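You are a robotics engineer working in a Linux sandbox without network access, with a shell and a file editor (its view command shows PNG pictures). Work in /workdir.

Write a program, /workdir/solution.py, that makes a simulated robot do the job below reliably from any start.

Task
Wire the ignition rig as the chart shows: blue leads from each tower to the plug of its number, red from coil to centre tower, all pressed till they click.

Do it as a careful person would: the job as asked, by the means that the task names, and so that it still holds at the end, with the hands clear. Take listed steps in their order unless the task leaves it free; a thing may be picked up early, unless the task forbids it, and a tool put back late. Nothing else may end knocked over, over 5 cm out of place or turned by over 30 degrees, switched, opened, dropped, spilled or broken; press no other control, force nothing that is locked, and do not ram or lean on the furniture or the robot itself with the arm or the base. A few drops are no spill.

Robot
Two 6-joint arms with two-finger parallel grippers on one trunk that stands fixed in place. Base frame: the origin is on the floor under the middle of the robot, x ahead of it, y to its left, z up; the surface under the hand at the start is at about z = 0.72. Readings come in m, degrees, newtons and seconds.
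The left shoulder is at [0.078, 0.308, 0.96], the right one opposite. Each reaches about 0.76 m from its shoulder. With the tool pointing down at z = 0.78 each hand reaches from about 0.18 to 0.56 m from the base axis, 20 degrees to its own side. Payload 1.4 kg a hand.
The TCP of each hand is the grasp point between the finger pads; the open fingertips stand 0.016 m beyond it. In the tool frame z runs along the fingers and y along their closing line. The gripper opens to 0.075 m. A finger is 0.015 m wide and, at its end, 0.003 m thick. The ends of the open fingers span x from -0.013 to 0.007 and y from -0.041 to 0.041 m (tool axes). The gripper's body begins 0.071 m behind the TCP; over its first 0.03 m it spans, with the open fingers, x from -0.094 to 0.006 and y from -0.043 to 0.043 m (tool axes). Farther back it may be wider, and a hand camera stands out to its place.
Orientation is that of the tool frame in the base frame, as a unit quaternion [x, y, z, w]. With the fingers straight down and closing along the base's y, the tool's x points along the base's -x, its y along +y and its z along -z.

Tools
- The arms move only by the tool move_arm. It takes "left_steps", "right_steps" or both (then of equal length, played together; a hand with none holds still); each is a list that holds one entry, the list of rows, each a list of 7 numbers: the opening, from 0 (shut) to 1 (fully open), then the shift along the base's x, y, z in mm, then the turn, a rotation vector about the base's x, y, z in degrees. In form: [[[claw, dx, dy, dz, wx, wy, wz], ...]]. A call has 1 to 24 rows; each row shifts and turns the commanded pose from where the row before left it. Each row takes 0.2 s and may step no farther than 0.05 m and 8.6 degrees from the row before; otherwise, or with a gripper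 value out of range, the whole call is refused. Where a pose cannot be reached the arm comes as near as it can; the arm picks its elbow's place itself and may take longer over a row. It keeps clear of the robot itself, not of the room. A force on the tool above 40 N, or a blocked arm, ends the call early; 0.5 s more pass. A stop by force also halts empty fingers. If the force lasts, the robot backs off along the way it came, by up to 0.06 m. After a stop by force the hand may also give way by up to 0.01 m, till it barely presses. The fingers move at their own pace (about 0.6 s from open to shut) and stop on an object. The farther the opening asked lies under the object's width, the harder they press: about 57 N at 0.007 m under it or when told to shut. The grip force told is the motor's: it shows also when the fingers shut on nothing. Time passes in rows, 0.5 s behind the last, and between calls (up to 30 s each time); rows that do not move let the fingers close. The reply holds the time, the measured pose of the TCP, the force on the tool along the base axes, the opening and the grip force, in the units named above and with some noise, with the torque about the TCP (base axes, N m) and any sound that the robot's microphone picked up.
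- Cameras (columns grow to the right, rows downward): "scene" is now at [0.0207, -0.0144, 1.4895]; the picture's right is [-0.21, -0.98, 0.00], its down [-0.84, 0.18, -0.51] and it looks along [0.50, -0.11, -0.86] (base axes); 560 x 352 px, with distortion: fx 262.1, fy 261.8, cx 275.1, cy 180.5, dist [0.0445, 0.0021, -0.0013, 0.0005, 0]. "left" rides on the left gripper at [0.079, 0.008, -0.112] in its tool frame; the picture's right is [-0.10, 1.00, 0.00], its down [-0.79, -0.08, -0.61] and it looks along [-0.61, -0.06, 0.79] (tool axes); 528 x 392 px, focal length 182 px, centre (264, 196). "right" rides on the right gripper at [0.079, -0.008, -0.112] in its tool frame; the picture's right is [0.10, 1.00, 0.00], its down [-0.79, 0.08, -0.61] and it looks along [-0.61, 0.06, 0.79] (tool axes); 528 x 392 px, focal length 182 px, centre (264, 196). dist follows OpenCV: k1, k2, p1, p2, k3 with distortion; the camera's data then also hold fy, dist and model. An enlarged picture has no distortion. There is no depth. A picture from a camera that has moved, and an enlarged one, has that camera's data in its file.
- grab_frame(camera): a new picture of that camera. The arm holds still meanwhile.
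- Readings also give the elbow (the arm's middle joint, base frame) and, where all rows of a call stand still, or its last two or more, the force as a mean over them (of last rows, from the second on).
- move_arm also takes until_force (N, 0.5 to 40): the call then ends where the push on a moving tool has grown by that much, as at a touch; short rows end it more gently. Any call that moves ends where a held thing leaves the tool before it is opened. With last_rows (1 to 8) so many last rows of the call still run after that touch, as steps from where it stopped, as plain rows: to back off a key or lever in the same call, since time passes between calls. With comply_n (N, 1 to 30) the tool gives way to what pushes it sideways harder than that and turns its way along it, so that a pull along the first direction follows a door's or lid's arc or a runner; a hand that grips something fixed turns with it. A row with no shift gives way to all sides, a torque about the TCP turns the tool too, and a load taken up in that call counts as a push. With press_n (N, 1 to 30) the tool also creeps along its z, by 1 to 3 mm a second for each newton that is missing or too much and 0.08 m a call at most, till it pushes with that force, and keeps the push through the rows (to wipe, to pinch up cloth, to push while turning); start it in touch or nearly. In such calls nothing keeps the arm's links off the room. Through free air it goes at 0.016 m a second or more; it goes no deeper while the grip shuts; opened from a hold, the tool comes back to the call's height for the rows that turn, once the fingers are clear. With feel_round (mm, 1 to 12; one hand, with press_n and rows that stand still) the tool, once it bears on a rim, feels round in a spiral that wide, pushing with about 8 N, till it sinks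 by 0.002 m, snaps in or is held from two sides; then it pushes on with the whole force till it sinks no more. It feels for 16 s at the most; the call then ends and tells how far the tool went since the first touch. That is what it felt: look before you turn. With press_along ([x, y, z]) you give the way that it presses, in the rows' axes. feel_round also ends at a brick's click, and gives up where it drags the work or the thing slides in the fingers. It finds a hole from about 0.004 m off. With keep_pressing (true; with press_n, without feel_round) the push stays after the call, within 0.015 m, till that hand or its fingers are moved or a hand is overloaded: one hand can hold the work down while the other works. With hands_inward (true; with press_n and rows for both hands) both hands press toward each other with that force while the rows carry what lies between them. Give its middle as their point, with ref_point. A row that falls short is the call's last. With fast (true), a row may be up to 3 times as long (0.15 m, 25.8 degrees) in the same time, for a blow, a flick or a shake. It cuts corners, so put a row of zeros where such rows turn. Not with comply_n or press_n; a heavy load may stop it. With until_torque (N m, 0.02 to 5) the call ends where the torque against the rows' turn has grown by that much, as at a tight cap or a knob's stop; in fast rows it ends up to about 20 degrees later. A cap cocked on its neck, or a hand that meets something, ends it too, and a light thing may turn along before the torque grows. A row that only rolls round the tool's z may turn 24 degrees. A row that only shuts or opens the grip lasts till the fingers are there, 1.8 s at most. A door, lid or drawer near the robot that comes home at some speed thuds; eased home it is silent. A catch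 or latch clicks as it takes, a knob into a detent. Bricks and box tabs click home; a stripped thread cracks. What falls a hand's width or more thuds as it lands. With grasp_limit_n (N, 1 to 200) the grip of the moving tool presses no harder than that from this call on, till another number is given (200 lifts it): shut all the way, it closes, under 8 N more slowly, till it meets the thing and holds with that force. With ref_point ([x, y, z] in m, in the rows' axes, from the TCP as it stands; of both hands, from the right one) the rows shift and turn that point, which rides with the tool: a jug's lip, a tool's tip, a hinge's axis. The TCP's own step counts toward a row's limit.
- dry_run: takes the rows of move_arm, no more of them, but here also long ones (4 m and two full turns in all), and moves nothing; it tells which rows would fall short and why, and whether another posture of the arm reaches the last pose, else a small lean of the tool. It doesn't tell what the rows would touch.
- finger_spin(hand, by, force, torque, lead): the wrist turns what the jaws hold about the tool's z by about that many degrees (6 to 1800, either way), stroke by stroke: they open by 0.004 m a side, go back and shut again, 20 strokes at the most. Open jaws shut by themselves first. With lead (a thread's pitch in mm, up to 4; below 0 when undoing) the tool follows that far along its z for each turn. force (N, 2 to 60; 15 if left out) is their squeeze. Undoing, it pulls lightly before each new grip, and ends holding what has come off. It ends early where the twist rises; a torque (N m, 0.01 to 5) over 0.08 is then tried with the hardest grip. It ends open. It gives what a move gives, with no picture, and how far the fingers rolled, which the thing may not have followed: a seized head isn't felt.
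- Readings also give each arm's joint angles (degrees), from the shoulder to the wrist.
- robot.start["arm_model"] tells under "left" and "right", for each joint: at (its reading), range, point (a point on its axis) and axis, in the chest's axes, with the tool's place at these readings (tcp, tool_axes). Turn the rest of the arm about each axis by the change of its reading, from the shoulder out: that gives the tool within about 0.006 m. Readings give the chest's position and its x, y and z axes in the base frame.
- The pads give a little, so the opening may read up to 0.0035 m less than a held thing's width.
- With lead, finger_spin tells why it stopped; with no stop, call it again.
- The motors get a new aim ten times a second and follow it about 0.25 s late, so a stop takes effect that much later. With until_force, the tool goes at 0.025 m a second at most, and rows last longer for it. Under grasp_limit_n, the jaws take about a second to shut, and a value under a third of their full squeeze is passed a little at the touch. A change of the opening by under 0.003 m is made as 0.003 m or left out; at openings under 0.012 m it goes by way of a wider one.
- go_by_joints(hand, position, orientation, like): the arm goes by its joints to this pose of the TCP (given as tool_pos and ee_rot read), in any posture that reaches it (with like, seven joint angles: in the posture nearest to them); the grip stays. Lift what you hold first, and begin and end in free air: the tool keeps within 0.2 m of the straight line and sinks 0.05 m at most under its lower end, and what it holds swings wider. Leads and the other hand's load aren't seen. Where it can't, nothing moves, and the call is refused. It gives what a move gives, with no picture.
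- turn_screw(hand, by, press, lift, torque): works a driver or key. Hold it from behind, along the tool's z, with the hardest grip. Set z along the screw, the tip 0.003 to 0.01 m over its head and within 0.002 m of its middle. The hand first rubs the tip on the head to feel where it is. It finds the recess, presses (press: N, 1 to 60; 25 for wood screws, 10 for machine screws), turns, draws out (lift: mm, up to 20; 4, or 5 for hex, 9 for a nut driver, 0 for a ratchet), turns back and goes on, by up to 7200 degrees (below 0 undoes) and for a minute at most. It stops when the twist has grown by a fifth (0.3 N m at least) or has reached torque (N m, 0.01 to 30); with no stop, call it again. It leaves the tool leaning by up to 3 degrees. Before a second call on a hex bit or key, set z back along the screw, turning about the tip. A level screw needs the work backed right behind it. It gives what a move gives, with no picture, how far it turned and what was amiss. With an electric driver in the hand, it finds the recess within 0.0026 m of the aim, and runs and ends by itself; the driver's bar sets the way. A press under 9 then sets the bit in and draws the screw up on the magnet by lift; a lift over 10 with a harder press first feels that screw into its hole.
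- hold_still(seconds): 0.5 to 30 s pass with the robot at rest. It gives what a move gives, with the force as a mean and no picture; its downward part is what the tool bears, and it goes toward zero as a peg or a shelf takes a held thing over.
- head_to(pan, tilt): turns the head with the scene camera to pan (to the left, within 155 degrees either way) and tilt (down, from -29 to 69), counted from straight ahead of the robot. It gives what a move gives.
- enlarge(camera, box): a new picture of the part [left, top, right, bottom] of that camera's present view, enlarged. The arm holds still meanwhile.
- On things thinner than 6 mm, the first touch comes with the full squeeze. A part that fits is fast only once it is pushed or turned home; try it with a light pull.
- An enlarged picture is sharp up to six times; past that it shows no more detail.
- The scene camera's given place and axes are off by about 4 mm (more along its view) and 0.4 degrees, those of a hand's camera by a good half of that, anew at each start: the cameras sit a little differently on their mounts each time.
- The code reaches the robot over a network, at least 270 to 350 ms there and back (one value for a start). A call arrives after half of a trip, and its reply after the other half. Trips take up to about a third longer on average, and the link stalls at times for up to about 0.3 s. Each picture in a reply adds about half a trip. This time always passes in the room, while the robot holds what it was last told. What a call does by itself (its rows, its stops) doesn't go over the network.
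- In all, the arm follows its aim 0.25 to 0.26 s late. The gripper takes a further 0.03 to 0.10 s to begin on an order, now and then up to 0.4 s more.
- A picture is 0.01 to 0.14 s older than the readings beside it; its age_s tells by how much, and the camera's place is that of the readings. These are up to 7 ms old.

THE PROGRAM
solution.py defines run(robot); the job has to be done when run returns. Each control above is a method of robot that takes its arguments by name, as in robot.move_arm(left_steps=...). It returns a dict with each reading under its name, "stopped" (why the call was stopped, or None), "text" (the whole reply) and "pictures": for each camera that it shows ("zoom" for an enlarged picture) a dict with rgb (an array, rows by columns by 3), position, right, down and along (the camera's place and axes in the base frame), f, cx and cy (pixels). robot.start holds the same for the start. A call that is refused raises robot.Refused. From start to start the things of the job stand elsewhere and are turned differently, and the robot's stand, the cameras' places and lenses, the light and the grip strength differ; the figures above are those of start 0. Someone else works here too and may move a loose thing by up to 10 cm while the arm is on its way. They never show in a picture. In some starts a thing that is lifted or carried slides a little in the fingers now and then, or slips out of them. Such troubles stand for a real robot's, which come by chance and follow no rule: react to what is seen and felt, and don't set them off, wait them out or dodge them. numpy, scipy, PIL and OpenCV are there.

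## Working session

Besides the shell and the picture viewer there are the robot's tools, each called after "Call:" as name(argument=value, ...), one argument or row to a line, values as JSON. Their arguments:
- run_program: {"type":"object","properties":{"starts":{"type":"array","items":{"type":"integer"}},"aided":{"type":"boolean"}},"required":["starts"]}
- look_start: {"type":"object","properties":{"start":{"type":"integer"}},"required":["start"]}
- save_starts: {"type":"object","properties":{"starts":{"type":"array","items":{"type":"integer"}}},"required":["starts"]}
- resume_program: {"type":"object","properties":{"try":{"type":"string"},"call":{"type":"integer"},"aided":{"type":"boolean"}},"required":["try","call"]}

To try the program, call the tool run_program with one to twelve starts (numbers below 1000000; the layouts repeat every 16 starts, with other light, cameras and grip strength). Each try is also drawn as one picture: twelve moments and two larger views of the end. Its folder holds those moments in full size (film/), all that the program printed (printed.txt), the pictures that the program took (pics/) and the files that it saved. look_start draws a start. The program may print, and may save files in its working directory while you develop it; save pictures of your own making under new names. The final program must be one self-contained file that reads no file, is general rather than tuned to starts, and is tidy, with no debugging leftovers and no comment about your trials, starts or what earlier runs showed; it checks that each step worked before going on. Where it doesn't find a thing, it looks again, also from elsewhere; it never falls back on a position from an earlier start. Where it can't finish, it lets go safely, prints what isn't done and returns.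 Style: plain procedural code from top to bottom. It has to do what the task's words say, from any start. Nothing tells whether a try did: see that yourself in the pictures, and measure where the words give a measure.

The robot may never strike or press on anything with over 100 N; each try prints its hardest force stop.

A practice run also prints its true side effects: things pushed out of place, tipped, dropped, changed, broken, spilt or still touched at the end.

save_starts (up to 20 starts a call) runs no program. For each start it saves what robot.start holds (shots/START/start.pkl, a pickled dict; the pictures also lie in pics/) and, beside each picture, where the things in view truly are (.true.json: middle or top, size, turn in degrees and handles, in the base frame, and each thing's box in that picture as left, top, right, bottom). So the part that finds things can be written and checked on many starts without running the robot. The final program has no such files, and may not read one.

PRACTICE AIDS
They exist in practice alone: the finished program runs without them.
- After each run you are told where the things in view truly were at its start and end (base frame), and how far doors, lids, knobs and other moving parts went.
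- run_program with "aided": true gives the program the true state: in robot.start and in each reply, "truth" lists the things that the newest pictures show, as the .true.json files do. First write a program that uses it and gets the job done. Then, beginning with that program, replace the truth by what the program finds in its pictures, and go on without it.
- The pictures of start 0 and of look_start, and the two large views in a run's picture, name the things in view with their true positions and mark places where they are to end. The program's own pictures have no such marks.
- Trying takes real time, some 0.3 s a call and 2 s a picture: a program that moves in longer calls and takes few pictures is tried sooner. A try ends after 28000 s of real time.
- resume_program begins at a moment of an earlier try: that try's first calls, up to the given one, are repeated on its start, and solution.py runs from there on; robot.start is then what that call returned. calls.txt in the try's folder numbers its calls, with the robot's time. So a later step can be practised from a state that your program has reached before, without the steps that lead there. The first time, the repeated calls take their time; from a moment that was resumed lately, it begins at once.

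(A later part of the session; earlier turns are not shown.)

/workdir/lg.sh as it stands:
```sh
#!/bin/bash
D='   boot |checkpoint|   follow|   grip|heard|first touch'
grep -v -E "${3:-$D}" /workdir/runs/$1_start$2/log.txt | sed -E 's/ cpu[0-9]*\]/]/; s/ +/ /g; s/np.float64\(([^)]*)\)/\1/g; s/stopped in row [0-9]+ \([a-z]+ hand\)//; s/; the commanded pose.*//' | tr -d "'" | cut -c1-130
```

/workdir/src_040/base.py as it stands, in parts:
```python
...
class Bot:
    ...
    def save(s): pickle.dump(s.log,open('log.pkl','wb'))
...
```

```bash
cd /workdir; cat src/p8_air.py
```

```text
# ---------------------------------------------------------------- taking the boots of a hanging lead

TAKE_OPENING = 0.04
PINCH_OPENING = 0.03
STAND_OFF = 0.07
HANG = CABLE_LENGTH + 0.02


def hang_line(holder, q):
    """Top and bottom of the space in which a lead may hang from a hand."""
    top = forward(holder, q)[..., :3, 3]
    return top, top - HANG * UP


def hanging(holder):
    """The gaps that a lead hanging from a hand needs on a way."""
    def gaps(q):
        top, bottom = hang_line(holder, q[holder])
        return (np.minimum(bench_distance(bottom), trunk_distance(bottom)) - 0.04,
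                sight_gap(top - 0.03 * UP, bottom, *body_balls(holder, q[holder])) - 0.075,
                sight_gap(top, bottom, *arm_balls(OTHER[holder], q[OTHER[holder]], FULL_OPENING)) - 0.09)
    return gaps


def well_inside(points):
    """The nearest places that are far enough from the table's edges and the chart for a lead to fall there."""
    return carry(rig_pose(), np.clip(to_rig(points), [0.0, -0.17, 0], [0.11, 0.25, 9]))


def off_table(points):
    return norm(points - well_inside(points))


def hoist(hand):
    """Draw a held lead up until it hangs free. Gives False, and puts it back, where it is caught on something."""
    rest(OTHER[hand])
    mishaps, start = S.pops + S.stops, tool(hand)[:3, 3]
    care = {"until_force": min(20 + 6 * len(S.missed), 39)} if S.plugged or on_rig(start) else {}
    draw_to(hand, well_inside(np.r_[start[:2], 1.1]), 0.07, **care)
    if S.pops + S.stops == mishaps:
        return True
    S.missed.append(start)
    retrace()
    return False


def holding_cost(hand, T, q):
    """How poor a place and posture are for holding a lead up."""
    return 10 * off_table(T[:, :3, 3]) + 15 * np.maximum(0.2 - np.minimum(joint_room(hand, q), np.nan_to_num(q[:, 2]) - 0.35), 0)


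def holding_places(hand, count, y, spread):
    """Random places between the arms at which to hold a lead up, some of them high, and what their height costs."""
    higher = 0.22 * S.random.random(count) ** 2.5
    places = [0.43, y, 1.24 if hand in S.held else 1.19] + S.random.normal(size=(count, 3)) * spread + np.outer(higher, UP)
    return places, 3 * higher


def holding_poses(hand, count):
    """Random poses in which a hand holds a lead up between the arms and leaves room for the other hand."""
    s = SIDE[hand]
    yaw, pitch = s * S.random.uniform(-1.7, 0.2, count), S.random.uniform(-0.2, 1.0, count)
    R = turn(2, yaw) @ turn(1, np.pi / 2 + pitch) @ turn(2, S.random.uniform(-2.0, 2.0, count))
    places, cost = holding_places(hand, count, 0.03 * s, [0.05, 0.06, 0.02])
    T = pose(R, places)
    q = joints_for(hand, T)
    cost = cost + holding_cost(hand, T, q) + 12 * np.maximum((1.27 if hand in S.held else 1.2) - T[:, 2, 3], 0)
    if hand in S.held:  # a cable that leaves the tail upward may fall across the gripper
        cost = cost + 4 * np.maximum(-(T @ S.held[hand])[:, 2, 0] - 0.2, 0) + 2 * np.maximum(0.25 - pitch, 0)
    else:
        cost = cost + 3 * np.maximum(np.abs(R[:, 2, 0]) - 0.15, 0) + 0.5 * np.abs(yaw + 1.1 * s) + np.abs(pitch - 0.35)
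    return T[cost < 3], q[cost < 3], cost[cost < 3]


def carry_to(hand, q, needs):
    """Bring a hand with its lead to the joint angles q; the free hand first makes room if it has to."""
    if arms_gap(hand, q, 0.01, joints(OTHER[hand]), opening(OTHER[hand])) < 0.04:
        say('make room')
        travel({OTHER[hand]: S.rest[OTHER[hand]]}, extra=hanging(hand))
    return travel({hand: q}, 0.12, needs)


def present(hand, lower_side=None):
    """Hold a lead up, with the given direction of the tool pointing down as far as it can, or else in any new way."""
    T, q, cost = holding_poses(hand, 6000)
    cost = cost + 40 * np.maximum(0.06 - arms_gap(hand, q, 0.01, joints(OTHER[hand]), opening(OTHER[hand])), 0)
    if lower_side is None:
        cost = cost + 1.5 * np.cos(norm(rotvec(T[:, :3, :3] @ tool(hand)[:3, :3].T))) + 0.5 * S.random.normal(size=6) @ q.T
    else:
        cost = cost + 2 * T[:, 2, :3] @ lower_side + 0.5 * np.abs(q[:, 4] - np.pi / 2)
    return len(q) and carry_to(hand, q[cost.argmin()], hanging(hand))


def views_of_lead(holder, middle):
    """Pictures of a hanging lead from the free hand's camera, at places far apart, and from the scene camera."""
    hand = OTHER[holder]
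    S.claw[hand] = FULL_OPENING
    ends = middle + 0.13 * np.vstack([np.eye(3), -np.eye(3)])
    usual = viewing_poses(hand, middle, 0.34, 0.44, (-0.3, 0.5), 14000)
    options = np.vstack([usual, viewing_poses(hand, middle, 0.27, 0.44, (-0.5, 0.75), 25000)])
    room = sight_gap(middle + 0.05 * UP, middle - 0.15 * UP, *arm_balls(hand, options, FULL_OPENING))
    eyes = (forward(hand, options) @ mount(hand))[:, :3, 3]
    cost = (0.4 * (sight_gap(eyes, middle, *arm_balls(holder, joints(holder), 0.01)) < 0.03) + 0.12 * (np.arange(len(options)) >= len(usual))
            + 3 * np.maximum(0.34 - norm(eyes - middle), 0) + 4 * np.maximum(0.15 - room, 0) + 9 * (room < 0.11))
    sides = unit(eyes - middle)
    visited, views = [unit(camera_now("scene")[:3, 3] - middle)], []
    for _ in range(6 * bool(len(options))):
        novelty = np.min([norm(sides - side) for side in visited], 0).clip(max=0.8)
        k = (novelty - 0.1 * norm(options - joints(hand)) - cost - 9 * (novelty < 0.2)).argmax()
        if len(views) == 3 or novelty[k] < 0.2 or room[k] < 0.11:
            break
        visited.append(sides[k])
        if travel({hand: options[k]}, extra=hanging(holder)):
            views.append(look(hand, ends, 0.04))
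    return views[::-1] + [look("scene", ends, 0.04)]


def own_length(views, colour, line, known):
    """How much of a line at least two pictures show as cable, apart from points that are known already."""
    seen = sum((sample(colours(view)[colour], project(view, line)) > 0.3)
               & (norm(project(view, line)[:, None] - project(view, known)).min(1) > 0.008 * view.scale) for view in views)
    return STEP * np.sum(seen >= 2)


def attached(lines, points):
    """Those of the lines that touch the points or, by way of each other, hang on them."""
    joined = []
    for _ in range(3):
        known = cKDTree(np.vstack([points] + joined))
        joined = [line for line in lines if len(line) and known.query(line)[0].min() < 0.03]
    return joined


def air_around(top, lowest):
    """A test for points that are in the free air about a hand."""
    def around(points):
        near = (norm(points[..., :2] - top[:2]) < 0.22) & (points[..., 2] < top[2] + 0.12) & (points[..., 2] > lowest)
        near[near] = bench_distance(points[near]) > 0.025
        return near
    return around


def scan_lead(holder, colour, middle):
    """Look at the lead that hangs about a place. Gives its free boots, points all over it, and whether other leads hang on it."""
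    top = tool(holder)[:3, 3]
    held = tool(holder) @ S.held[holder] if holder in S.held else None
    views, around = views_of_lead(holder, middle), air_around(top, 0.87)
    keep('air', views, holder, colour)
    if len(views) < 3:
        return [], top[None], False

    def free(points):
        return around(points) & (True if held is None else norm(points - carry(held, PIN_MIDDLE)) > 0.025)

    boots = [boot for boot in find_boots(views, colour, free) if held is None or norm(boot.pose[:3, 3] - held[:3, 3]) > 0.035]
    lines = [boot.line[around(boot.line)] for boot in boots]
    lines += attached([line[around(line)] for line in trace_cables(views, colour, around)], np.vstack([top] + lines))
    lengths = [own_length(views, colour, line, np.vstack([top] + lines[:k])) for k, line in enumerate(lines)]
    lines = [line for k, line in enumerate(lines) if k < len(boots) or lengths[k] > 0.4 * STEP * len(line)]
    other_colour = "red" if colour == "blue" else "blue"
    tangled = (len(boots) > (2 if held is None else 1) or sum(sorted(lengths)[-2:]) > 1.5 * CABLE_LENGTH
               or any(len(boot.line) > 16 for boot in find_boots(views, other_colour, free)))
    if held is not None:
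        tangled |= any(norm(boot.line - carry(held, TAIL_END)).min() + norm(np.diff(boot.line[::5], axis=0)).sum() > CABLE_LENGTH + 0.08
                       for boot in boots)
    say('scan', [(round(b.share, 2), 6 * len(b.line) - 6) for b in boots], [int(1000 * l) for l in lengths if l], 'tangled' * int(tangled))
    pins = [carry(boot.pose, np.outer([-0.3, 0.3, 1], PIN_TIP)) for boot in boots]
    return [boot.pose for boot in boots], np.vstack([top] + lines + pins), tangled


def lead_gap(hand, q, points):
    """Gap between an arm with its fingers ready and points of a lead, for each of several cases."""
    centres, radii = arm_balls(hand, q, TAKE_OPENING)
    square = dot(centres, centres)[:, :, None] + dot(points, points)[:, None] - 2 * centres @ np.swapaxes(points, 1, 2)
    return (np.sqrt(np.maximum(square, 0)) - radii[:, None]).min((1, 2))


def hanging_twist(B):
    """The heading at which a cable would end up that leaves a boot's tail and bends straight down."""
    tail = -B[..., :3, 0]
    axis = np.cross(tail, -UP)
    pin = (rotation(unit(axis) * np.arccos(-tail[..., 2:].clip(-1, 1))) @ B[..., :3, 2:3])[..., 0]
    return np.arctan2(pin[..., 1], pin[..., 0])


def holder_moves(holder):
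    """Ways to move the holding hand: joint angles, how the lead would move, the cost, and whether that is a guess."""
    T, count = tool(holder), 4000
    yaws = S.random.uniform(-2.2, 2.2, count)
    places, cost = holding_places(holder, count, 0.0, [0.06, 0.09, 0.03])
    level = pose(turn(2, yaws) @ T[:3, :3], places)
    q = joints_for(holder, level)
    cost = cost + holding_cost(holder, level, q) + 0.1 * np.abs(yaws)
    usable = np.flatnonzero(cost < 3)[:550]
    tilted, tilted_q, tilted_cost = (part[:400] for part in holding_poses(holder, count))
    moves = tilted @ inverse(T)
    if holder in S.held:
        twist = hanging_twist(tilted @ S.held[holder]) - hanging_twist(T @ S.held[holder])
        root = carry(S.held[holder], [-0.07, 0, 0])
        moves = pose(turn(2, twist), carry(tilted, root)) @ pose(np.eye(3), -carry(T, root))
    return (np.vstack([q[usable], tilted_q]), np.vstack([level[usable] @ inverse(T), moves]),
            np.r_[cost[usable], 0.5 * tilted_cost + 1.6 + 1.5 * (1 - moves[:, 2, 2])],
            np.arange(len(usable) + len(moves)) >= len(usable))


def snag_costs(takes, points):
    """For each pose of the tool, how much of a lead lies where the fingers pass as they come in and shut."""
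    x, y, z = np.moveaxis(carry(inverse(takes), points), -1, 0)
    within = np.minimum(0.021 - z, np.minimum(0.011 - x, x + 0.012 + 0.65 * (0.016 - z)))
    aside = 7 * np.clip((np.abs(y) - 0.005) / 0.008, 0, 1)
    threaded = 12 * np.clip(-(z + 0.004) / 0.008, 0, 1) * np.clip((x + 0.022) / 0.02, 0, 1)
    return (np.clip(within / 0.006, 0, 1) * np.maximum(aside, threaded) * (np.abs(y) < TAKE_OPENING / 2 + 0.015)).max(1)


def cheapest(cost, count, jitter):
    """Indices of so many of the low costs, picked a little at random."""
    return np.unravel_index(np.argsort(cost + S.random.uniform(0, jitter, cost.shape), None)[:count], cost.shape)


def choose_take(holder, boots, points, grip_cost, guess_cost):
    """The cheapest way for the free hand to get one of the boots, with a move of the holding hand."""
    hand = OTHER[holder]
    q, moves, move_cost, guessed = holder_moves(holder)
    move_cost, best = move_cost + guess_cost * guessed, SimpleNamespace(cost=np.inf, guessed=False)
    for B in boots:
        takes = moves[:, None] @ B @ GRIPS
        near, far = joints_for(hand, takes), joints_for(hand, backed(takes, STAND_OFF))
        room = np.minimum(np.minimum(joint_room(hand, near), joint_room(hand, far) + 0.08), np.nan_to_num(near[..., 2]) - 0.4)
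        behind = -carry(inverse(B @ GRIPS), points.mean(0))[:, 2]
        cost = (move_cost[:, None] + grip_cost + snag_costs(B @ GRIPS, points)
                + 30 * np.maximum(0.3 - room, 0) ** 2 + 99 * (room < 0.1)
                + 25 * np.maximum((0.97 if holder in S.held else 1.11) - takes[..., 2, 3], 0) + 10 * off_table(takes[..., :3, 3])
                + (20 * np.maximum(behind - 0.02, 0) + 3 * np.maximum(takes[..., 2, 2] - 0.3, 0)) * (holder not in S.held))
        m, g = cheapest(cost, 1200, 3.0)
        cost, others = cost[m, g], carry(moves[m], points[norm(points - carry(B, GRIP_POINT)) > 0.035])
        for postures in np.nan_to_num([near[m, g], far[m, g]]):
            gap = np.minimum(arms_gap(hand, postures, TAKE_OPENING, q[m], 0.01), room_gaps(hand, postures, TAKE_OPENING).min(1))
            cost = cost + 60 * np.maximum(0.04 - gap, 0) + 99 * (gap < 0.018) + 100 * np.maximum(0.018 - lead_gap(hand, postures, others), 0)
        k = cost.argmin()
        if cost[k] < best.cost:
            best = SimpleNamespace(cost=cost[k], boot=B, index=g[k], guessed=guessed[m[k]],
                                   goals={holder: q[m[k]], hand: far[m[k], g[k]]})
    return best


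def refit_boot(views, colour, start, spread, trust):
    """Fit a boot from a start and, if little of its outline is found, from starts rolled about its pin and its tail."""
    found, shares, _ = fit_boot(views, colour, start, spread, trust)
    if shares[0] < 0.7:
        for twist in ([0, 0, 0.6], [0, 0, -0.6], [0.35, 0, 0], [-0.35, 0, 0]):
            other, other_shares, _ = fit_boot(views, colour, found @ pose(rotation(twist), np.zeros(3)), spread, trust)
            if other_shares.sum() > shares.sum() + 0.08:
                found, shares = other, other_shares
    return found, shares


def follow_boot(hand, colour, B, doubt):
    """Look at a hanging boot that should be near the pose B until it is found at rest. Gives its pose or None."""
    still = False
    for _ in range(5):
        views = boot_views(hand, B, 0.012 + 2 * doubt)
        spread = np.r_[[doubt] * 3, [0.06 + 10 * doubt] * 3]
        tries = S.random.normal(size=(4000, 6)) * spread
        start = likely_boots(views, colour, B @ pose(rotation(tries[:, 3:]), tries[:, :3]), 1)[0] if doubt > 0.004 else B
        found, shares = refit_boot(views, colour, start, np.minimum(spread, [0.003] * 3 + [0.15] * 3), 1.5 * spread)
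        keep('hand', views, found); d = inverse(B) @ found
        say('   follow', shares.round(2), (d[:3, 3] * 1000).round(1), np.degrees(rotvec(d[:3, :3])).round())
        if shares.max() > 0.4 and shares[0] > 0.2:
            moved = norm(carry(found, GRIP_POINT) - carry(B, GRIP_POINT))
            if moved < 0.002 or (still and moved < 0.004):
                return found
            B, doubt, still = found, np.clip(moved / 2, 0.003, 0.008), True
        else:
            doubt = min(1.5 * doubt, 0.015)
    return None


def holds_boot(hand):
    return 0.0072 < opening(hand) < 0.0135


def holds_firmly(hand):
    """Whether the fingers have a boot's tail, and not just its thin end, about which it would pivot."""
    return holds_boot(hand) and opening(hand) > 0.009


def measure_grip(hand, colour, doubt):
    """Find anew how the boot sits in the fingers. Gives whether the pictures showed it there."""
    views = boot_views(hand, tool(hand) @ S.held[hand], 0.012)
    spread = np.array([doubt, doubt, doubt, 0.2, 0.12, 0.08])
    found, shares, _ = fit_boot(views, colour, tool(hand) @ S.held[hand], spread, spread, GRIP_POINT)
    keep('hand', views, found); d = inverse(tool(hand) @ S.held[hand]) @ found
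    say('   grip', hand, shares.round(2), ((carry(d, GRIP_POINT) - GRIP_POINT) * 1000).round(1), np.degrees(rotvec(d[:3, :3])).round())
    if shares[0] > 0.35:
        S.held[hand] = inverse(tool(hand)) @ found
    return shares[0] > 0.35


def let_go(hand, width, distance=0.05):
    """Open the fingers and draw them back."""
    S.held.pop(hand, None)
    set_grip(hand, width)
    T = tool(hand)
    for way in (backed(T, distance), shifted(backed(T, distance / 2), distance / 2 * UP), backed(T, distance / 2)):
        if joint_room(hand, joints_for(hand, way)) > 0:
            return not glide({hand: way}, 0.08)
    return False


def close_in(hand, colour, B, grip, doubt):
    """Bring the fingers round a boot in the air, looking again on the way, and shut them. Gives the boot's pose or None."""
    for distance in (0.03, 0.0):
        B = follow_boot(hand, colour, B, doubt)
        if B is None or glide({hand: backed(B @ grip, distance)}, 0.06):
            return None
        settle(hand, backed(B @ grip, distance), tolerance=0.002 if distance else 0.001)
        doubt = 0.003
    set_grip(hand, 0.0)
    say('closed', opening(hand))
    return B


def shifted_grip(hand, grip):
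    """The grip moved along the tail, away from the barrel or the cable that the fingers have shut on."""
    return shifted(grip, [-0.003, 0, 0]) if opening(hand) > 0.01 else backed(shifted(grip, [0.002, 0, 0]), -0.002)


def shut_on_tail(hand, colour, B, grip):
    """Open the fingers that stand round a boot's tail and shut them on it, up to three times. Gives the boot's pose."""
    for _ in range(3):
        set_grip(hand, PINCH_OPENING)
        found = follow_boot(hand, colour, B, 0.004)
        B = B if found is None else found
        say('   tail', found is not None, ((B @ grip - tool(hand))[:3, 3] * 1000).round(1))
        glide({hand: B @ grip}, 0.04)
        settle(hand, B @ grip)
        set_grip(hand, 0.0)
        say('closed', opening(hand))
        if holds_firmly(hand):
            break
        grip = shifted_grip(hand, grip)
    return B


def confirm_grip(hand, colour, B, doubt):
    """Note a boot as held. Gives whether the opening and the pictures bear that out."""
    S.held[hand] = inverse(tool(hand)) @ B
    return holds_boot(hand) and measure_grip(hand, colour, doubt)


def hand_over(giver):
    """Bring the cable down in front of the hand that has its boot, so that it cannot fall across that hand, and let go of it."""
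    taker, now, count = OTHER[giver], joints(giver), 1000
    T = tool(taker)
    span = max(norm(tool(giver)[:3, 3] - T[:3, 3]), 0.07)
    places = T[:3, 3] + min(span, 0.1) * unit(T[:3, 2] + S.random.normal(0, 0.6, (count, 3)))
    q = reach_for(giver, now + S.random.normal(0, 0.3, (count, 6)) * [0, 0, 0, 1, 1, 1], places)
    top, bottom = hang_line(giver, q)
    gap = np.minimum(arms_gap(giver, q, TAKE_OPENING, joints(taker), 0.01), room_gaps(giver, q, TAKE_OPENING).min(1))
    cost = (25 * np.maximum(0.14 - sight_gap(top, bottom, *body_balls(taker, joints(taker))), 0) + 15 * np.maximum(top[:, 2] - T[2, 3], 0)
            + 25 * np.maximum(0.08 - sight_gap(top - 0.03 * UP, bottom, *body_balls(giver, q)), 0) + 0.7 * norm(q - now) + 100 * norm(top - places)
            + 100 * np.maximum(0.035 - gap, 0) + 20 * np.maximum(0.12 - np.minimum(joint_room(giver, q), q[:, 2] - 0.35), 0) + 10 * off_table(top))
    before = tool(giver)[:3, 3]
    ok = travel({giver: q[cost.argmin()]}, 0.08, lambda q: [3 * (span + 0.003 - norm(forward(giver, q[giver])[:, :3, 3] - T[:3, 3]))], 0.01)
    say('hand over', ok, 'cost %.1f' % cost.min(), carry(inverse(T), before).round(2), carry(inverse(T), tool(giver)[:3, 3]).round(2), (tool(giver) - T)[2, 3].round(2))
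    rest_of_lead = carry(inverse(T), tool(giver)[:3, 3] - 0.05 * UP)
    let_go(giver, TAKE_OPENING, STAND_OFF)
    for most_lack in (0.005, 0.02):
        away = travel({giver: S.rest[giver]}, extra=hanging(taker), most_lack=most_lack)
        if present(taker, unit(unit(rest_of_lead) - S.held[taker][:3, 0])) and away:
            break


def lies_in_the_way(names, held_lead):
    """Whether a loose cable lies between two sockets, where a lead would trap it. Its places are noted."""
    course = np.linspace(*map(socket_place, names), 12) - 0.02 * UP
    view = look("scene", course, 0.09)
    loose = []
    for colour in COLOURS:
        places, doubtful = unexplained_cable(view, colour, np.vstack([S.strands, held_lead]))
        loose.append(places[~doubtful | (cKDTree(S.seen_before).query(places)[0] > 0.018)])
    pixels = project(view, np.vstack(loose))
    apart = norm(pixels[:, None] - project(view, course)) / view.scale
    near = apart.min(1) < 0.04
    length = STEP * len(np.unique(np.floor(pixels[near] / view.scale / STEP), axis=0))
    keep('way', view, pixels, near); say('in the way', round(length, 3))
    S.in_the_way = course[apart.argmin(1)[near & (length > 0.09)]]
    return length > 0.09


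def take_boot(holder, plan):
    """Get the free hand a boot of the lead that hangs from the holder. Gives what went wrong, or None."""
    hand = OTHER[holder]
    grip_cost, missed, drop = grip_costs(plan, hand), 0.0, 0.19 if holder in S.held else 0.08
    for attempt in range(8):
        if not (holds_boot(holder) if holder in S.held else holds_cable(holder)):
            return "lost"
        root = carry(tool(holder) @ S.held[holder], [-0.07, 0, 0]) if holder in S.held else tool(holder)[:3, 3]
        boots, points, tangled = scan_lead(holder, plan.colour, root - drop * UP)
        if tangled:
            boots, points, tangled = scan_lead(holder, plan.colour, (points.min(0) + points.max(0)) / 2)
        drop = np.clip(0.72 * (points[0, 2] - points[:, 2].min()), 0.16 if holder in S.held else 0.07, 0.22)
        if tangled:
            S.tangles += 1
            return "tangled"
        if plan.clearings < 2 and len(open_jobs()) > 1 and lies_in_the_way(plan.names, points):
            plan.clearings += 1
            return "in the way"
        take = choose_take(holder, boots, points, grip_cost + missed, 0.7 * attempt)
        say('take cost %.1f' % take.cost, *([take.guessed, np.degrees([LEANS[take.index], TILTS[take.index]]).round()] if take.cost < 99 else []))
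        if take.cost > 4.5 + 1.5 * take.guessed + (0.9 + 0.4 * take.guessed) * attempt + 2 * plan.given_up:
            present(holder)
            continue
        if take.guessed:
            carry_to(holder, take.goals[holder], hanging(holder))
            continue
        B, carried = inverse(tool(holder)) @ take.boot, carry(inverse(tool(holder)), points)
        S.claw[hand] = TAKE_OPENING
        if not travel(take.goals, 0.12, lambda q: [lead_gap(hand, q[hand], carry(forward(holder, q[holder]), carried)) - 0.04]):
            continue
        wait(1.5)
        B = close_in(hand, plan.colour, tool(holder) @ B, GRIPS[take.index], 0.008)
        if B is not None and opening(hand) > 0.004 and not holds_firmly(hand):
            B = shut_on_tail(hand, plan.colour, B, shifted_grip(hand, GRIPS[take.index]))
        if B is not None and confirm_grip(hand, plan.colour, B, 0.002):
            say('plan cost %.1f' % heading_costs(plan).min())
            if holder not in S.held:
                hand_over(holder)
            return None
        missed = missed + 1.2 * np.exp(-((LEANS - LEANS[take.index]) / 0.35) ** 2)
        let_go(hand, TAKE_OPENING, STAND_OFF)
        retrace()
    plan.given_up += 1
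    return "no grip"


def clings(hand):
    """Whether pictures from several sides show a cable on a hand that should be empty."""
    top = tool(hand)[:3, 3]
    views, around = views_of_lead(hand, top - 0.05 * UP), air_around(top, 0.98)
    keep('cling', views, hand)
    lengths = [own_length(views, colour, line[around(line)], top[None]) for colour in COLOURS for line in trace_cables(views, colour, around)]
    say('clings', len(views), np.round(lengths, 2))
    return len(views) > 2 and max(lengths, default=0) > 0.07


def come_away(hand):
    """Let go of a lead for good. Before the hand rests, it is held up over the table and turned till nothing clings to it."""
    say('come away', hand)
    let_go(hand, FULL_OPENING if room_gaps(hand, joints(hand), FULL_OPENING).min() > 0.005 else TAKE_OPENING)
    S.claw[hand] = FULL_OPENING
    for lower_side in ([0, 0, 2], [2, 0, 1], None, None, [2, 0, 2], None):
        if tool(hand)[2, 3] > 1.15 or hoist(hand):
            present(hand, lower_side)
            if not clings(hand):
                break
    rest(OTHER[hand], hand)


def give_up(hand):
    """Let go of a boot; the other hand may still hold the lead."""
    if OTHER[hand] in S.held:
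        let_go(hand, TAKE_OPENING, STAND_OFF)
    else:
        come_away(hand)


def over_cables(hand, q):
    """Gap between an arm and the space over the rig that plugged cables may fill."""
    centres, radii = arm_balls(hand, q, TAKE_OPENING)
    x, y, z = np.moveaxis(to_rig(centres), -1, 0)
    return (box_distance(np.abs(x - 0.01) - 0.15, np.abs(y) - 0.15, z - (0.89 if S.plugged else 0.0)) - radii).min(-1)


def lay_down(hand):
    """Lay the hanging lead out on the table beside the rig, where the fewest cables are, and let go of it."""
    rest(OTHER[hand])
    count = 8000
    way, right = rig_pose()[:3, 0], S.random.random(count) < 0.4
    y = np.where(right, S.random.uniform(-0.22, -0.195, count), S.random.uniform(0.215, 0.255, count))
    middle = carry(rig_pose(), np.c_[S.random.normal(0.06, 0.012, count), y, TABLE_Z + S.random.uniform(0.04, 0.08, count)])
    T = frame(S.random.normal(0, 0.45, (count, 3)) - UP, S.random.normal(size=(count, 3)), middle - 0.08 * way)
    high = shifted(T, 0.28 * UP + 0.16 * way)
    q, above = joints_for(hand, T), joints_for(hand, high)
    room = np.minimum(np.minimum(joint_room(hand, q), joint_room(hand, above)), np.nan_to_num(q[:, 2]) - 0.35)
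    index = np.flatnonzero(room > 0.05)[:900]
    q, above = q[index], above[index]
    if len(index):
        gap = np.min([room_gaps(hand, q, FULL_OPENING).min(1) + 0.008, strand_gap(hand, q, TAKE_OPENING), over_cables(hand, q) + 0.01], 0)
        apart = to_rig(np.vstack([S.loose, S.strands]))[:, :2] - to_rig(middle[index])[:, None, :2]
        crowd = np.exp(-dot(apart / [0.15, 0.05], apart / [0.15, 0.05])).sum(1)
        cost = (0.3 * norm(above - joints(hand)) + 150 * np.maximum(0.03 - gap, 0) + 2 * crowd / (crowd.max() + 10) + 1.5 * right[index]
                + 10 * middle[index, 2])
        for k, most_lack in zip(np.argsort(cost)[::5], (0.006, 0.008, 0.012, 0.02)):
            say('lay down', hand, to_rig(middle[index[k]]).round(2), crowd[k].round(), crowd.max().round(), gap[k].round(3))
            draw_to(hand, np.r_[high[index[k], :2, 3], tool(hand)[2, 3]], 0.1)
            if travel({hand: above[k]}, 0.1, lambda q: ()) and travel({hand: q[k]}, 0.07, lambda q: (), most_lack):
                break
    come_away(hand)
```

```bash
cd /workdir; ./lg.sh 040 85 | awk -F'[][ ]' '$2>=1850 && $2<=2220'; cat runs/040_start85/printed.txt | tail -20
```

```text
[1850 3776s] push 19 [ 1.2 -3. -2. ] [ 1. 3. 21.]
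[1851 3779s] push 22 [-0.5 -2.5 -4.2] [-0. -0. 25.]
[1852 3782s] push 25 [-0.6 -2.8 -7.7] [-2. 0. 25.]
[1856 3792s] seat left tower 3 {left: 10.0, right: -10.0} cost 1.0 [39. -1. -0.]
[1860 3796s] hover [0.8 0.4 0.2] [-8. 3. 2.] q3 81
[1861 3796s] pin [-1.3 2.6 19.6] read [-0.9 1.3 20.2] 0.59 0.87
[1863 3798s] pin [0.5 1.1 6.2] read [-0.6 -0.2 6.1] 0.49 0.89
[1866 3804s] land u 3.2 v 2.0 z 1.1 0.57 brass 1.0 [ 3.4 0.8 -1.8] cover 0
[1869 3807s] pin [ 4. -0.7 3.9] read [5.1 0.7 5.5] 0.53 0.88
[1871 3809s] pin [-2.3 2.4 7.2] read [-3.5 1.1 7. ] 0.49 0.87
[1874 3814s] land u -0.4 v 3.5 z -1.5 0.48 brass 1.0 [ 1.7 3.5 -3.5] cover 0
[1877 3818s] pin [2.1 1.9 4.3] read [3.2 2.9 4.1] 0.5 0.9
[1879 3820s] pin [-2.9 3.2 7.8] read [-4.6 0.9 8.3] 0.53 0.89
[1882 3825s] land u -3.9 v 0.3 z -6.4 0.42 brass 0.0 [ 0.8 4.1 -7.7] cover 0
[1882 3825s] ENTER True
[1883 3828s] push 11 [ 0.1 -0. -0.6] [-6. 2. 11.]
[1884 3831s] push 15 [ 0.2 0.5 -2.8] [-6. 2. 14.]
[1885 3834s] push 19 [ 1. 2.8 -5.7] [-3. 0. 20.]
[1886 3836s] push 22 [-0.4 4.4 -9.3] [-3. -1. 24.]
[1887 3839s] eased False [ 0.3 2.2 -8.9] [ 5. -2. 5.]
[1889 3842s] press tower 3 0.6
[1894 3848s] top [0.24 0.28] [-0.3 6.4 20.3]
[1897 3851s] top [0.27 0.22] [ 0.4 2.3 11.1]
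[1900 3853s] top [0.31 0.27] [3. 0.7 5.2]
[1903 3855s] top [0.33 0.31] [ 0.3 -0.6 4.6]
[1905 3860s] push 6 [-0.1 0.5 0.2] [-2. 1. 8.]
[1906 3861s] push 11 [-1.7 2.5 -1.8] [ 2. -2. 13.]
[1907 3864s] push 15 [-2.3 4.5 -4.2] [-2. 4. 16.]
[1908 3867s] push 19 [-3.5 6.5 -7.2] [ 0. -2. 21.]
[1909 3870s] push 22 [ -5. 6.4 -10.7] [ 0. -2. 24.]
[1910 3872s] push 25 [ -5.6 7.6 -14.1] [ 2. -1. 27.]
[1911 3875s] push 28 [ -5.5 7.8 -16.5] [ 3. -4. 34.]
[1912 3878s] push 31 [ -5.7 8. -19.2] [-5. 5. 34.]
[1913 3880s] STOP : the force on the tool passed its limit at 40 N (the readings are fro
[1913 3880s] push 34 [ 0.8 3.5 -8.7] [-4. 3. 16.]
[1925 3903s] holes tower 6 [0.09 0.12 0.17 0.2 0.31]
[1925 3903s] inspect [294, 294, 168, 276, 108, 36, 162, 78, 288, 144, 246, 72] [] {p1: 0, t1: -45, p2: 135, t2: -80, p5: 54, t5: 1
[1936 3928s] options [-0.01 0.16] []
[1947 3951s] options [ 0.2 -0.26] []
[1960 3977s] options [0.2 0.28] [(b, 14.5)]
[1972 4002s] options [-0.04 -0.26] []
[1983 4020s] options [-0.04 0.28] []
[1983 4020s] pick left blue 14.5 [-0.02 0.18 0.79]
[1992 4034s] JOB ((tower 4, plug 4), blue)
[1993 4039s] STOP : the force on the tool changed by as much as was asked; the commanded
[1993 4039s] retrace 25 111
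[1994 4041s] retrace 2 111
[1995 4042s] take lost
[1995 4042s] come away left
[2007 4078s] clings 4 []
[2019 4106s] holes plug 6 [0.15 0.15 0.24 0.25 0.33]
[2019 4106s] inspect [288, 282, 168, 306, 294, 300, 156, 234, 294, 192, 288, 90] [] {p1: 5, t1: -45, p2: 130, t2: -84, p5: 49, t5:
[2030 4132s] options [0.08 0.28] []
[2041 4154s] options [ 0.2 -0.26] []
[2052 4175s] options [-0.04 -0.26] []
[2064 4200s] options [0.2 0.16] []
[2075 4223s] options [-0.04 0.28] [(b, 18.1)]
[2075 4223s] pick left blue 18.1 [0.01 0.16 0.83]
[2086 4241s] pick missed
[2098 4263s] options [0.2 0.16] []
[2109 4284s] options [-0.04 0.28] []
[2120 4307s] options [-0.04 -0.11] []
[2120 4307s] JOB None
[2131 4334s] holes plug 5 [0.1 0.21 0.22 0.28 0.36]
[2131 4334s] holes plug 6 [0.07 0.18 0.2 0.21 0.3 ]
[2131 4334s] inspect [288, 288, 264, 306, 288, 300, 156, 72, 294, 306, 282, 288] [] {p1: 5, t1: -40, p2: 125, t2: -80, p5: 49, t5:
[2142 4359s] options [0.02 0.28] [(b, 24.4)]
[2154 4383s] options [ 0.2 -0.26] []
[2167 4409s] options [0.02 0.07] [(b, 23.0)]
[2179 4435s] options [-0.04 -0.26] []
[2192 4461s] options [0.2 0.28] []
[2203 4484s] options [ 0.2 -0.11] []
[2203 4484s] pick left blue 23.0 [-0.03 0.08 0.82]
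[2214 4505s] JOB ((tower 4, plug 4), blue)
[2215 4509s] STOP : the force on the tool changed by as much as was asked; the commanded
[2215 4509s] retrace 13 97
[2216 4510s] retrace 2 97
[2217 4512s] take lost
[2217 4512s] come away left
plugged 12 time 5601 calls 2734
```

```bash
cd /workdir; cat src/p9_wire.py; cat src/p6_pick.py
```

```text
# ---------------------------------------------------------------- the job

TIME_ALLOWED = 8000.0  # seconds, after which the robot gives up


def colour_at(name):
    return "red" if name in ("coil", "centre tower") else "blue"


def open_jobs():
    return [(names, colour) for names, colour in JOBS if not all(name in S.plugged for name in names)]


def time_left():
    return S.last["time_s"] - S.robot.start["time_s"] < TIME_ALLOWED


def inspect():
    """Look the rig over and strike off the sockets that are seen to be empty.

    Gives the pictures, the cable that leaves each plugged boot, and the free sockets over which a cable lies.
    """
    hand = max(SIDE, key=lambda hand: SIDE[hand] * rig_pose()[1, 3])
    rest(*SIDE)
    views = survey(hand, carry(rig_pose(), [0.02, 0.0, 0.79]), [0.2, 0.2])
    ridges = {colour: [ridge(view, colour) for view in views] for colour in COLOURS}
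    for name, B in list(S.plugged.items()):
        holes = sorted(find_hole(view, socket_place(name), 0.004)[1] for view in views)
        say('   holes', name, np.round(holes, 2)) if holes[-1] > 0.3 else 0
        if holes[-1] > 0.55 or sum(holes[-2:]) > 0.7:
            say('EMPTY', name)
            del S.plugged[name]
            S.pops = max(S.pops - 1, 0)
        else:
            options = seated(name, tail_heading(B) + np.radians(np.arange(-45, 46, 5)))
            S.plugged[name] = likely_boots(views, colour_at(name), options, 1)[0]
    lines = {}
    for names, colour in JOBS:
        for name in set(names) & set(S.plugged):
            line = trace_from_boot(views, ridges[colour], S.plugged[name])
            lines[name] = line[:np.r_[reached_by(names, line[1:]), False].argmin() + 1]
    S.strands = np.vstack([np.zeros((0, 3)), *lines.values()])
    covered = []
    for name in [name for name in SOCKETS if name not in S.plugged]:
        shares = [cable_over(view, socket_place(name) + 0.003 * UP, 0.009) for view in views]
        if min(shares) > 0.15 or (max(shares) > 0.1 and any(passing(line, socket_place(name)) < COVERING for line in lines.values())):
            covered.append(name)
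            say('   cover', name, np.round(shares, 2))
    keep('rig', views, lines)
    say('inspect', [6 * len(l) - 6 for l in lines.values()], covered, {n[0] + n[-1]: int(np.degrees(tail_heading(B))) for n, B in S.plugged.items()})
    return views, lines, covered


def clear_sockets():
    """Look the rig over, and get the plugged cables off the sockets that are still free."""
    for attempt in range(7):
        views, lines, covered = inspect()
        if not covered or not S.plugged or attempt == 6:
            return
        choice = choose_swivel(lines, covered)
        if (choice is None or attempt % 2 == 0) and drag_aside(views, covered[attempt // 2 % len(covered)]):
            continue
        if choice:
            swivel(*choice)
        elif attempt >= 2:
            return


def press_again(name):
    """Press a boot that was left in a socket. Gives whether that has settled it, by a click or by its being gone."""
    B = S.plugged.pop(name)
    hand = min(SIDE, key=lambda hand: pressing_pose(hand, name, B)[0])
    rest(*SIDE)
    clicked = press_home(hand, name, colour_at(name), B)
    if clicked is not None:
        S.plugged[name] = B
    return clicked is not False


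def press_loose():
    """After a pop that nothing explains, press the boots till the loose one has clicked; one that will not click is drawn out."""
    for name in list(S.plugged)[::-1]:
        if S.pops > 0:
            S.pops -= press_again(name)
    S.pops = 0
    S.unclicked = [name for name in S.unclicked if name in S.plugged and not press_again(name) and not press_again(name)]
    if S.unclicked:
        unplug(S.unclicked[0])
        S.unclicked = [name for name in S.unclicked if name in S.plugged]


def raise_lead(hand):
    """Lift the lead that a hand holds and hold it up. Gives False where it is caught on something."""
    if not hoist(hand):
        return False
    present(hand, -S.held[hand][:3, 0] if hand in S.held else np.zeros(3))
    return True


def mend_grip(hand, plan, anchor):
    """Change a grip with which a boot cannot be seated; where that has not helped, put the lead down."""
    plan.regrips = (plan.regrips + 1) % 4
    plan.failed = {name: 0.6 * cost for name, cost in plan.failed.items()}
    if plan.regrips == 0:
        put_down(hand, anchor)
    elif anchor is None and tool(hand)[2, 3] < 1.15 and not raise_lead(hand):
        come_away(hand)
    else:
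        regrip(hand, plan, anchor)


def cable_holder():
    """The hand that holds a lead up, by a boot or by its cable, or None."""
    return next(iter(S.held), None) or next((hand for hand in SIDE if holds_cable(hand)), None)


def free_hands(names):
    """Put down the lead that the hands hold for a pair of sockets."""
    for hand in list(S.held)[1:]:
        give_up(hand)
    if cable_holder():
        put_down(cable_holder(), next((S.plugged[name] for name in names if name in S.plugged), None))


def wire(names, colour):
    """Put in a lead that is held or half plugged, going on from whatever state a mishap leaves, until the hands are free."""
    plan = make_plan(names, colour)
    plan.barred = 0
    for _ in range(20):
        for hand in [hand for hand in S.held if not holds_boot(hand)]:
            say('lost', hand, opening(hand))
            give_up(hand)
        home = [name for name in names if name in S.plugged]
        checkpoint(names=names)
        if len(home) == 2 or not (home or cable_holder()) or not time_left() or (plan.barred >= 3 and len(S.plugged) > 1):
            break
        if len(S.held) == 1 and best_seating(plan).anew:
            mend_grip(cable_holder(), plan, S.plugged[home[0]] if home else None)
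        elif len(home) + len(S.held) == 2:
            seat_boot(plan)
        elif home:
            unplug(home[0])
        else:
            holder = cable_holder()
            trouble = "lost" if tool(holder)[2, 3] < 1.15 and not raise_lead(holder) else take_boot(holder, plan)
            say('take', trouble)
            if trouble == "lost":
                come_away(holder)
            elif trouble:
                lay_down(holder)
    free_hands(names)


def next_job():
    """The lead to go on with: one that is half plugged, or else the next of the colour that a hand could pick up. Or None."""
    jobs = open_jobs()
    begun = [job for job in jobs if any(name in S.plugged for name in job[0])]
    if begun:
        return begun[0]
    (_, socket), first_colour = jobs[0]
    pick = fetch({colour: 3.5 * (colour != first_colour) for _, colour in jobs}, SOCKETS[socket][1])
    return pick and next(job for job in jobs if job[1] == pick.colour)


def wire_all():
    """Put in one lead after the other, and look the rig over whenever something has happened to it."""
    fruitless = 0
    while open_jobs() and time_left() and fruitless < 4:
        job, fruitless = None, fruitless + 1
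        try:
            job, before = next_job(), (list(S.plugged), S.stops, S.pops)
            say('JOB', job)
            if job:
                wire(*job)
                fruitless = 0
            if job not in open_jobs():
                S.missed, S.tangles = [], 0
            if not job or S.plans[job[0]].barred or before != (list(S.plugged), S.stops, S.pops):
                clear_sockets()
                press_loose()
        except (S.robot.Refused, ValueError, IndexError) as trouble:
            print("A step failed and is begun anew:", trouble)
            free_hands(job[0] if job else ())


def set_up():
    """Find the rig and the chart, and calibrate both arms on the rig. Gives whether that worked."""
    rest(*SIDE)
    if not find_rig():
        return False
    find_chart()
    choose_rests()
    calibrated = []
    for hand in SIDE:
        calibrated.append(calibrate_arm(hand) or calibrate_arm(hand))
        rest(hand)
    say('set up', calibrated, S.calibration[:4], np.round(S.chart, 3))
    return all(calibrated)


def run(robot):
    begin(robot)
    try:
        if set_up():
            wire_all()
        else:
            print("The rig could not be found and measured.")
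        rest(*SIDE)
    except (robot.Refused, ValueError, IndexError) as trouble:
        print("The robot cannot go on:", trouble)
        for hand in SIDE:
            set_grip(hand, FULL_OPENING)
    for names, colour in open_jobs():
        print("Not done: the %s lead from %s to %s." % (colour, *names))
    for name in S.unclicked:
        print("Not done: the boot in %s has not clicked home." % name)


# ---------------------------------------------------------------- picking a lead up by its cable

PICK_OPENING = 0.018
PATCH = np.array([0.2, 0.15])  # half the sides of a patch of the bench that is searched at once
FINGERTIPS = np.array([[x, y * (PICK_OPENING / 2 + 0.001), 0.016] for x in (-0.007, 0.005) for y in (-1, 1)])


def backed(T, distance):
    """The tool's pose drawn back along its fingers."""
    return shifted(T, -np.asarray(distance)[..., None] * T[..., :3, 2])


def holds_cable(hand):
    return 0.0025 < opening(hand) < 0.0075


def pinch_poses(line):
    """Ways to pinch a cable, as tool poses, their places on the line and their costs."""
    k, sign, tilt, lean = (a.ravel() for a in np.meshgrid(
        np.arange(2, len(line) - 2), (1, -1), np.radians([-20, 0, 15, 30, 42]), np.radians([-36, -18, 0, 18, 36])))
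    along = unit(line[k + 2] - line[k - 2])
    T = frame(-UP, sign[:, None] * along, line[k]) @ pose(turn(0, lean) @ turn(1, -tilt), np.zeros(3))
    T = T @ pose(np.eye(3), [0.001, 0, -0.007])
    sunk = np.maximum(-0.0035 - bench_distance(carry(T, FINGERTIPS)).min(-1), 0) / -T[:, 2, 2]
    beside = bench_distance(carry(backed(T, sunk), FINGERTIPS * [1, 1.1, 1]) + 0.008 * UP).min(-1)
    cost = 0.6 * tilt ** 2 + 2.2 * lean ** 2 + 3 * along[:, 2] ** 2 + 60 * sunk + 500 * np.maximum(0.004 - beside, 0) + 2 * (beside < 0)
    good = (sunk < 0.0085) & (np.abs(along[:, 2]) < 0.75)
    return backed(T, sunk)[good], k[good], cost[good]


def best_pinch(line, others, place_costs):
    """The cheapest way to pinch a cable without meeting the others: its cost, the hand and the pose."""
    T, k, cost = pinch_poses(line)
    local = carry(inverse(T), np.vstack([line] + others))
    near = box_distance(np.abs(local[..., 0] + 0.002) - 0.008, np.abs(local[..., 1]) - PICK_OPENING / 2 - 0.003, local[..., 2] - 0.016)
    near[:, :len(line)][np.abs(np.arange(len(line)) - k[:, None]) < 8] = 1
    cost = cost + place_costs[k] + 250 * np.maximum(0.012 - near.min(1), 0)
    cost = cost + 1.5 * sum(norm(line[k] - place) < 0.025 for place in S.missed)
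    best = (np.inf, None, None)
    for hand in SIDE:
        q, above = joints_for(hand, T), joints_for(hand, backed(T, 0.055))
        room = np.minimum(np.minimum(joint_room(hand, q), joint_room(hand, above)), q[:, 2] - 0.4)
        index = np.flatnonzero(room > 0.05)
        total = cost[index] + 2 * np.maximum(0.25 - room[index], 0)
        index, total = index[np.argsort(total)[:400]], np.sort(total)[:400]
        if len(index):
            gaps = room_gaps(hand, q[index], PICK_OPENING)
            body, fingers = gaps[:, 2 * len(FINGER_BALLS):].min(1), gaps[:, :2 * len(FINGER_BALLS)].min(1)
            shanks = gaps[:, :2 * len(FINGER_BALLS)][:, np.tile(FINGER_BALLS[:, 2] < 0, 2)].min(1)
            total = (total + 60 * np.maximum(0.025 - body, 0) + 400 * np.maximum(0.005 - shanks, 0)
                     + 99 * ((body < 0.008) | (fingers < -0.006)))
            total = total + 40 * np.maximum(0.015 - strand_gap(hand, q[index], PICK_OPENING), 0)
            if total.min() < best[0]:
                best = (total.min(), hand, T[index[total.argmin()]])
    return best


def boot_places(line):
    """About where the boots lie that a traced cable ends in."""
    return np.array([line[end] + 0.02 * unit(line[end] - line[near]) for end, near in ((0, 2), (-1, -3))])


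def cover_cost(other, line):
    """How likely another cable is to come along with a lead: it may lie across it, over its boots, or under its pins."""
    apart, to_boots = denser(other)[:, None] - line, denser(other)[:, None] - boot_places(line)
    crossing = norm(apart[..., :2]) < 0.005
    return max(1.0 + 5.0 * (apart[crossing][:, 2].max() > 0.003) if crossing.any() else 0,
               2.8 * ((norm(to_boots[..., :2]) < 0.022) & (to_boots[..., 2] > 0.002)).any())


def on_rig(points):
    """From 0 to 1, how likely it is that plugged cables will come to lie over the points."""
    x, y, _ = np.moveaxis(to_rig(points), -1, 0)
    return np.clip(1 - box_distance(np.abs(x - 0.02) - 0.14, np.abs(y) - 0.14, -1.0) / 0.04, 0, 1)


def reached_by(names, points):
    """Whether points are so near to the plugged ends of a lead that its cable may pass through them."""
    ends = [carry(S.plugged[name], TAIL_END - [0.02, 0, 0]) for name in names if name in S.plugged]
    return sum(norm(points - end) for end in ends) < CABLE_LENGTH - 0.03 if ends else np.zeros(points.shape[:-1], bool)


def within_reach(points, colour):
    """Whether the cable of any plugged lead of a colour may pass through the points."""
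    return np.any([reached_by(names, points) for names, kind in JOBS if kind == colour], 0)


def is_plugged(line):
    tails = [carry(B, TAIL_END) for B in S.plugged.values()]
    if any(norm(line - tail).min() < 0.015 for tail in tails):
        return True
    return len(S.strands) > 0 and np.mean(cKDTree(S.strands).query(line)[0] < 0.006) > 0.5


def pinch_cable(pick):
    """Pinch a cable, after a close look at where it lies now, and lift it a little. Gives whether the hand has it."""
    hand, T = pick.hand, pick.pose
    rest(OTHER[hand])
    S.claw[hand] = PICK_OPENING
    if not travel({hand: joints_for(hand, backed(T, 0.055))}):
        return False
    glide({hand: backed(T, 0.035)})
    settle(hand, backed(T, 0.035), tolerance=0.002)
    points = pick.cables[norm(pick.cables - T[:3, 3]) < 0.04]
    view = look(hand, points, 0.02)
    steps = np.arange(-0.01, 0.0101, 0.001)
    shifts = (steps[:, None, None] * T[:3, 1] + steps[::2, None] * T[:3, 0]).reshape(-1, 3)
    score = cable_score([view], [ridge(view, pick.colour)], points + shifts[:, None]).clip(-0.2).mean(1)
    k = (score - 2000 * dot(shifts, shifts)).argmax()
    if score[k] > 0.3:
        T = shifted(T, shifts[k] * [1, 1, 0])
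        settle(hand, backed(T, 0.02), tolerance=0.0015)
        glide({hand: T}, 0.04, until_force=20)
        set_grip(hand, 0.0)
        if holds_cable(hand):
            glide({hand: shifted(T, pick.lift * UP)}, 0.04)
        if holds_cable(hand):
            return True
        set_grip(hand, PICK_OPENING)
    S.missed.append(T[:3, 3])
    glide({hand: backed(T, 0.055)})
    return False


def lifting_costs(line, others):
    """For each point of a loose cable, how poor a place it is to lift the lead by."""
    from_end = STEP * np.minimum(np.arange(len(line)), np.arange(len(line))[::-1])
    off_place = np.abs(from_end - 0.04) if S.tangles % 3 == 2 else np.maximum(0.11 - from_end, 0)  # a hook that is lifted first sheds its load
    boots = np.vstack([boot_places(other) for other in [line] + others])
    return (450 * np.minimum(off_place, 0.11) ** 2 + 60 * np.maximum(0.04 - norm(line[:, None] - boots).min(1), 0)
            + 99 * (norm(line[:, None] - S.strands) < 0.009).any(1))


def pick_options(found, colour_costs, region):
    """The ways to pick up one of the traced cables within a region, for the colours that are wanted."""
    options = []
    for colour, colour_cost in colour_costs.items():
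        for line in found[colour]:
            others = [other for lines in found.values() for other in lines if other is not line]
            doubtful = within_reach(line, colour)
            surely_loose = np.sum(~doubtful) > 9
            if len(line) <= (10 if colour == "blue" else 22) or (not surely_loose and is_plugged(line)):
                continue
            cost, hand, T = best_pinch(line, others, lifting_costs(line, others) + 99 * ~region(line) + 2.0 * doubtful)
            cost += colour_cost + sum(cover_cost(other, line) for other in others) + 12 * max(0.27 - STEP * len(line), 0)
            cost += 1.5 * S.tangles * S.random.random() - 7.5 * (norm(line[:, None, :2] - S.in_the_way[:, :2]) < 0.045).any()
            if surely_loose:
                cost -= 1.2 * on_rig(line).max() + 3.2 * on_rig(line).mean()
            else:
                cost += 10 + 5 * sum(norm(line - place).min() < 0.015 for place in S.missed)
            if cost < 50:
                options.append(SimpleNamespace(cost=cost, hand=hand, pose=T, colour=colour, line=line, lift=0.03,
                                               cables=np.vstack(found[colour])))
    return options


def options_around(centre, colour_costs):
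    """Look at a patch of the bench. Gives the ways to pick up a lead there."""
    looker = min(SIDE, key=lambda hand: norm(centre[:2] - [0.06, 0.3 * SIDE[hand]]))
    views = survey(looker, centre, PATCH)

    def in_patch(points):
        return (np.abs(points[..., :2] - centre[:2]) < PATCH + 0.03).all(-1) & (points[..., 2] > TABLE_Z) & (points[..., 2] < 0.9)

    found = {colour: trace_cables(views, colour, in_patch) for colour in COLOURS}
    options = pick_options(found, colour_costs, in_patch)
    keep('pick', views, found, options)
    say('options', to_rig(centre)[:2].round(2), [(o.colour[0], round(o.cost, 1)) for o in options])
    return options


def unexplained_cable(view, colour, known):
    """The places on the bench before which a scene picture shows other cable than the known one, and whether it may be plugged."""
    pixels = loose_pixels(view, colour, known)
    pixels = pixels[bench_distance(at_height(view, pixels, TABLE_Z + 0.01)) > -0.04]
    doubtful = np.any([within_reach(at_height(view, pixels, z), colour) for z in np.arange(0.73, 0.9, 0.02)], 0)
    return at_height(view, pixels, TABLE_Z + 0.01), doubtful


def patch_to_search(colour_costs, side, searched):
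    """The middle of the least searched patch with the most loose cable, above all on the rig and on one side of it."""
    rest(*SIDE)
    view = look("scene", carry(rig_pose(), [[x, y, TABLE_Z] for x in (-0.2, 0.35) for y in (-0.4, 0.45)]), 0.0)
    seen = {colour: unexplained_cable(view, colour, S.strands) for colour in COLOURS}
    S.loose = np.vstack([places[~doubtful | ~on_rig(places).astype(bool)] for places, doubtful in seen.values()])
    S.seen_before = np.vstack([unexplained_cable(view, colour, S.strands[:0])[0] for colour in COLOURS])
    keep('patch', view, seen)
    if len(S.in_the_way) and not searched:
        return np.r_[S.in_the_way[:, :2].mean(0), TABLE_Z + 0.005]
    centres = np.array([(x, y) for x in np.arange(-0.04, 0.2, 0.03) for y in np.arange(-0.26, 0.29, 0.03)])
    amount = 30 * np.abs(centres[:, 1])
    for colour, cost in colour_costs.items():
        places, doubtful = seen[colour]
        spots = to_rig(places)[:, :2]
        weight = np.where(doubtful, 0.1, 1 + 8 * on_rig(places) * (not searched) + (spots[:, 1] * side > 0)) * np.exp(-0.5 * cost)
        amount = amount + np.exp(-(((spots - centres[:, None]) / (0.8 * PATCH)) ** 4).sum(-1)) @ weight
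    for place in searched:
        amount = amount * (1 - 0.85 * np.exp(-(norm((centres - to_rig(place)[:2]) / [0.3, 0.2])) ** 2))
    return carry(rig_pose(), np.r_[centres[amount.argmax()], TABLE_Z + 0.005])


def fetch(colour_costs, side):
    """Pick up the loose lead that is easiest to get; the longer the search, the worse a one will do. Gives the pick, or None."""
    searched, options = [], []
    for good_enough in (3.3, 8, 9, 14, 20, 50, 50, 50):
        searched.append(patch_to_search(colour_costs, side, searched))
        options += options_around(searched[-1], colour_costs)
        pick = min(options, key=lambda option: option.cost, default=None)
        if pick and pick.cost < good_enough:
            say('pick', pick.hand, pick.colour, round(pick.cost, 1), to_rig(pick.pose[:3, 3]).round(2))
            if pinch_cable(pick):
                S.in_the_way = np.zeros((0, 3))
                S.loose = S.loose[cKDTree(pick.line[:, :2]).query(S.loose[:, :2])[0] > 0.012]
                return pick
            say('pick missed')
            searched, options = searched[:-2], []
    return None
```

```bash
cd /workdir; python3 -c "
from PIL import Image
import glob
fs=sorted(glob.glob('runs/040_start85/film/*.png'))
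ims=[Image.open(f).convert('RGB') for f in fs]
print([i.size for i in ims])
w,h=ims[0].size
W=Image.new('RGB',(w*2,h*2))
for k,i in enumerate([0,7,9,11]):
    W.paste(ims[i],((k%2)*w,(k//2)*h))
W.save('v/a.png')
"; ls runs/040_start85 | grep -v -E "^ck_|^kp_|pkl"; grep -c . runs/040_start85/calls.txt; grep -n -i -E "thud" runs/040_start85/log.txt | head
```

```text
[(640, 400), (640, 400), (640, 400), (640, 400), (640, 400), (640, 400), (640, 400), (640, 400), (640, 400), (640, 400), (640, 400), (640, 400)]
calls.txt
film
film.png
log.txt
pics
printed.txt
solution.py
2734
1029:[1713 3458s cpu420] {heard: thud, thud, thud}
```

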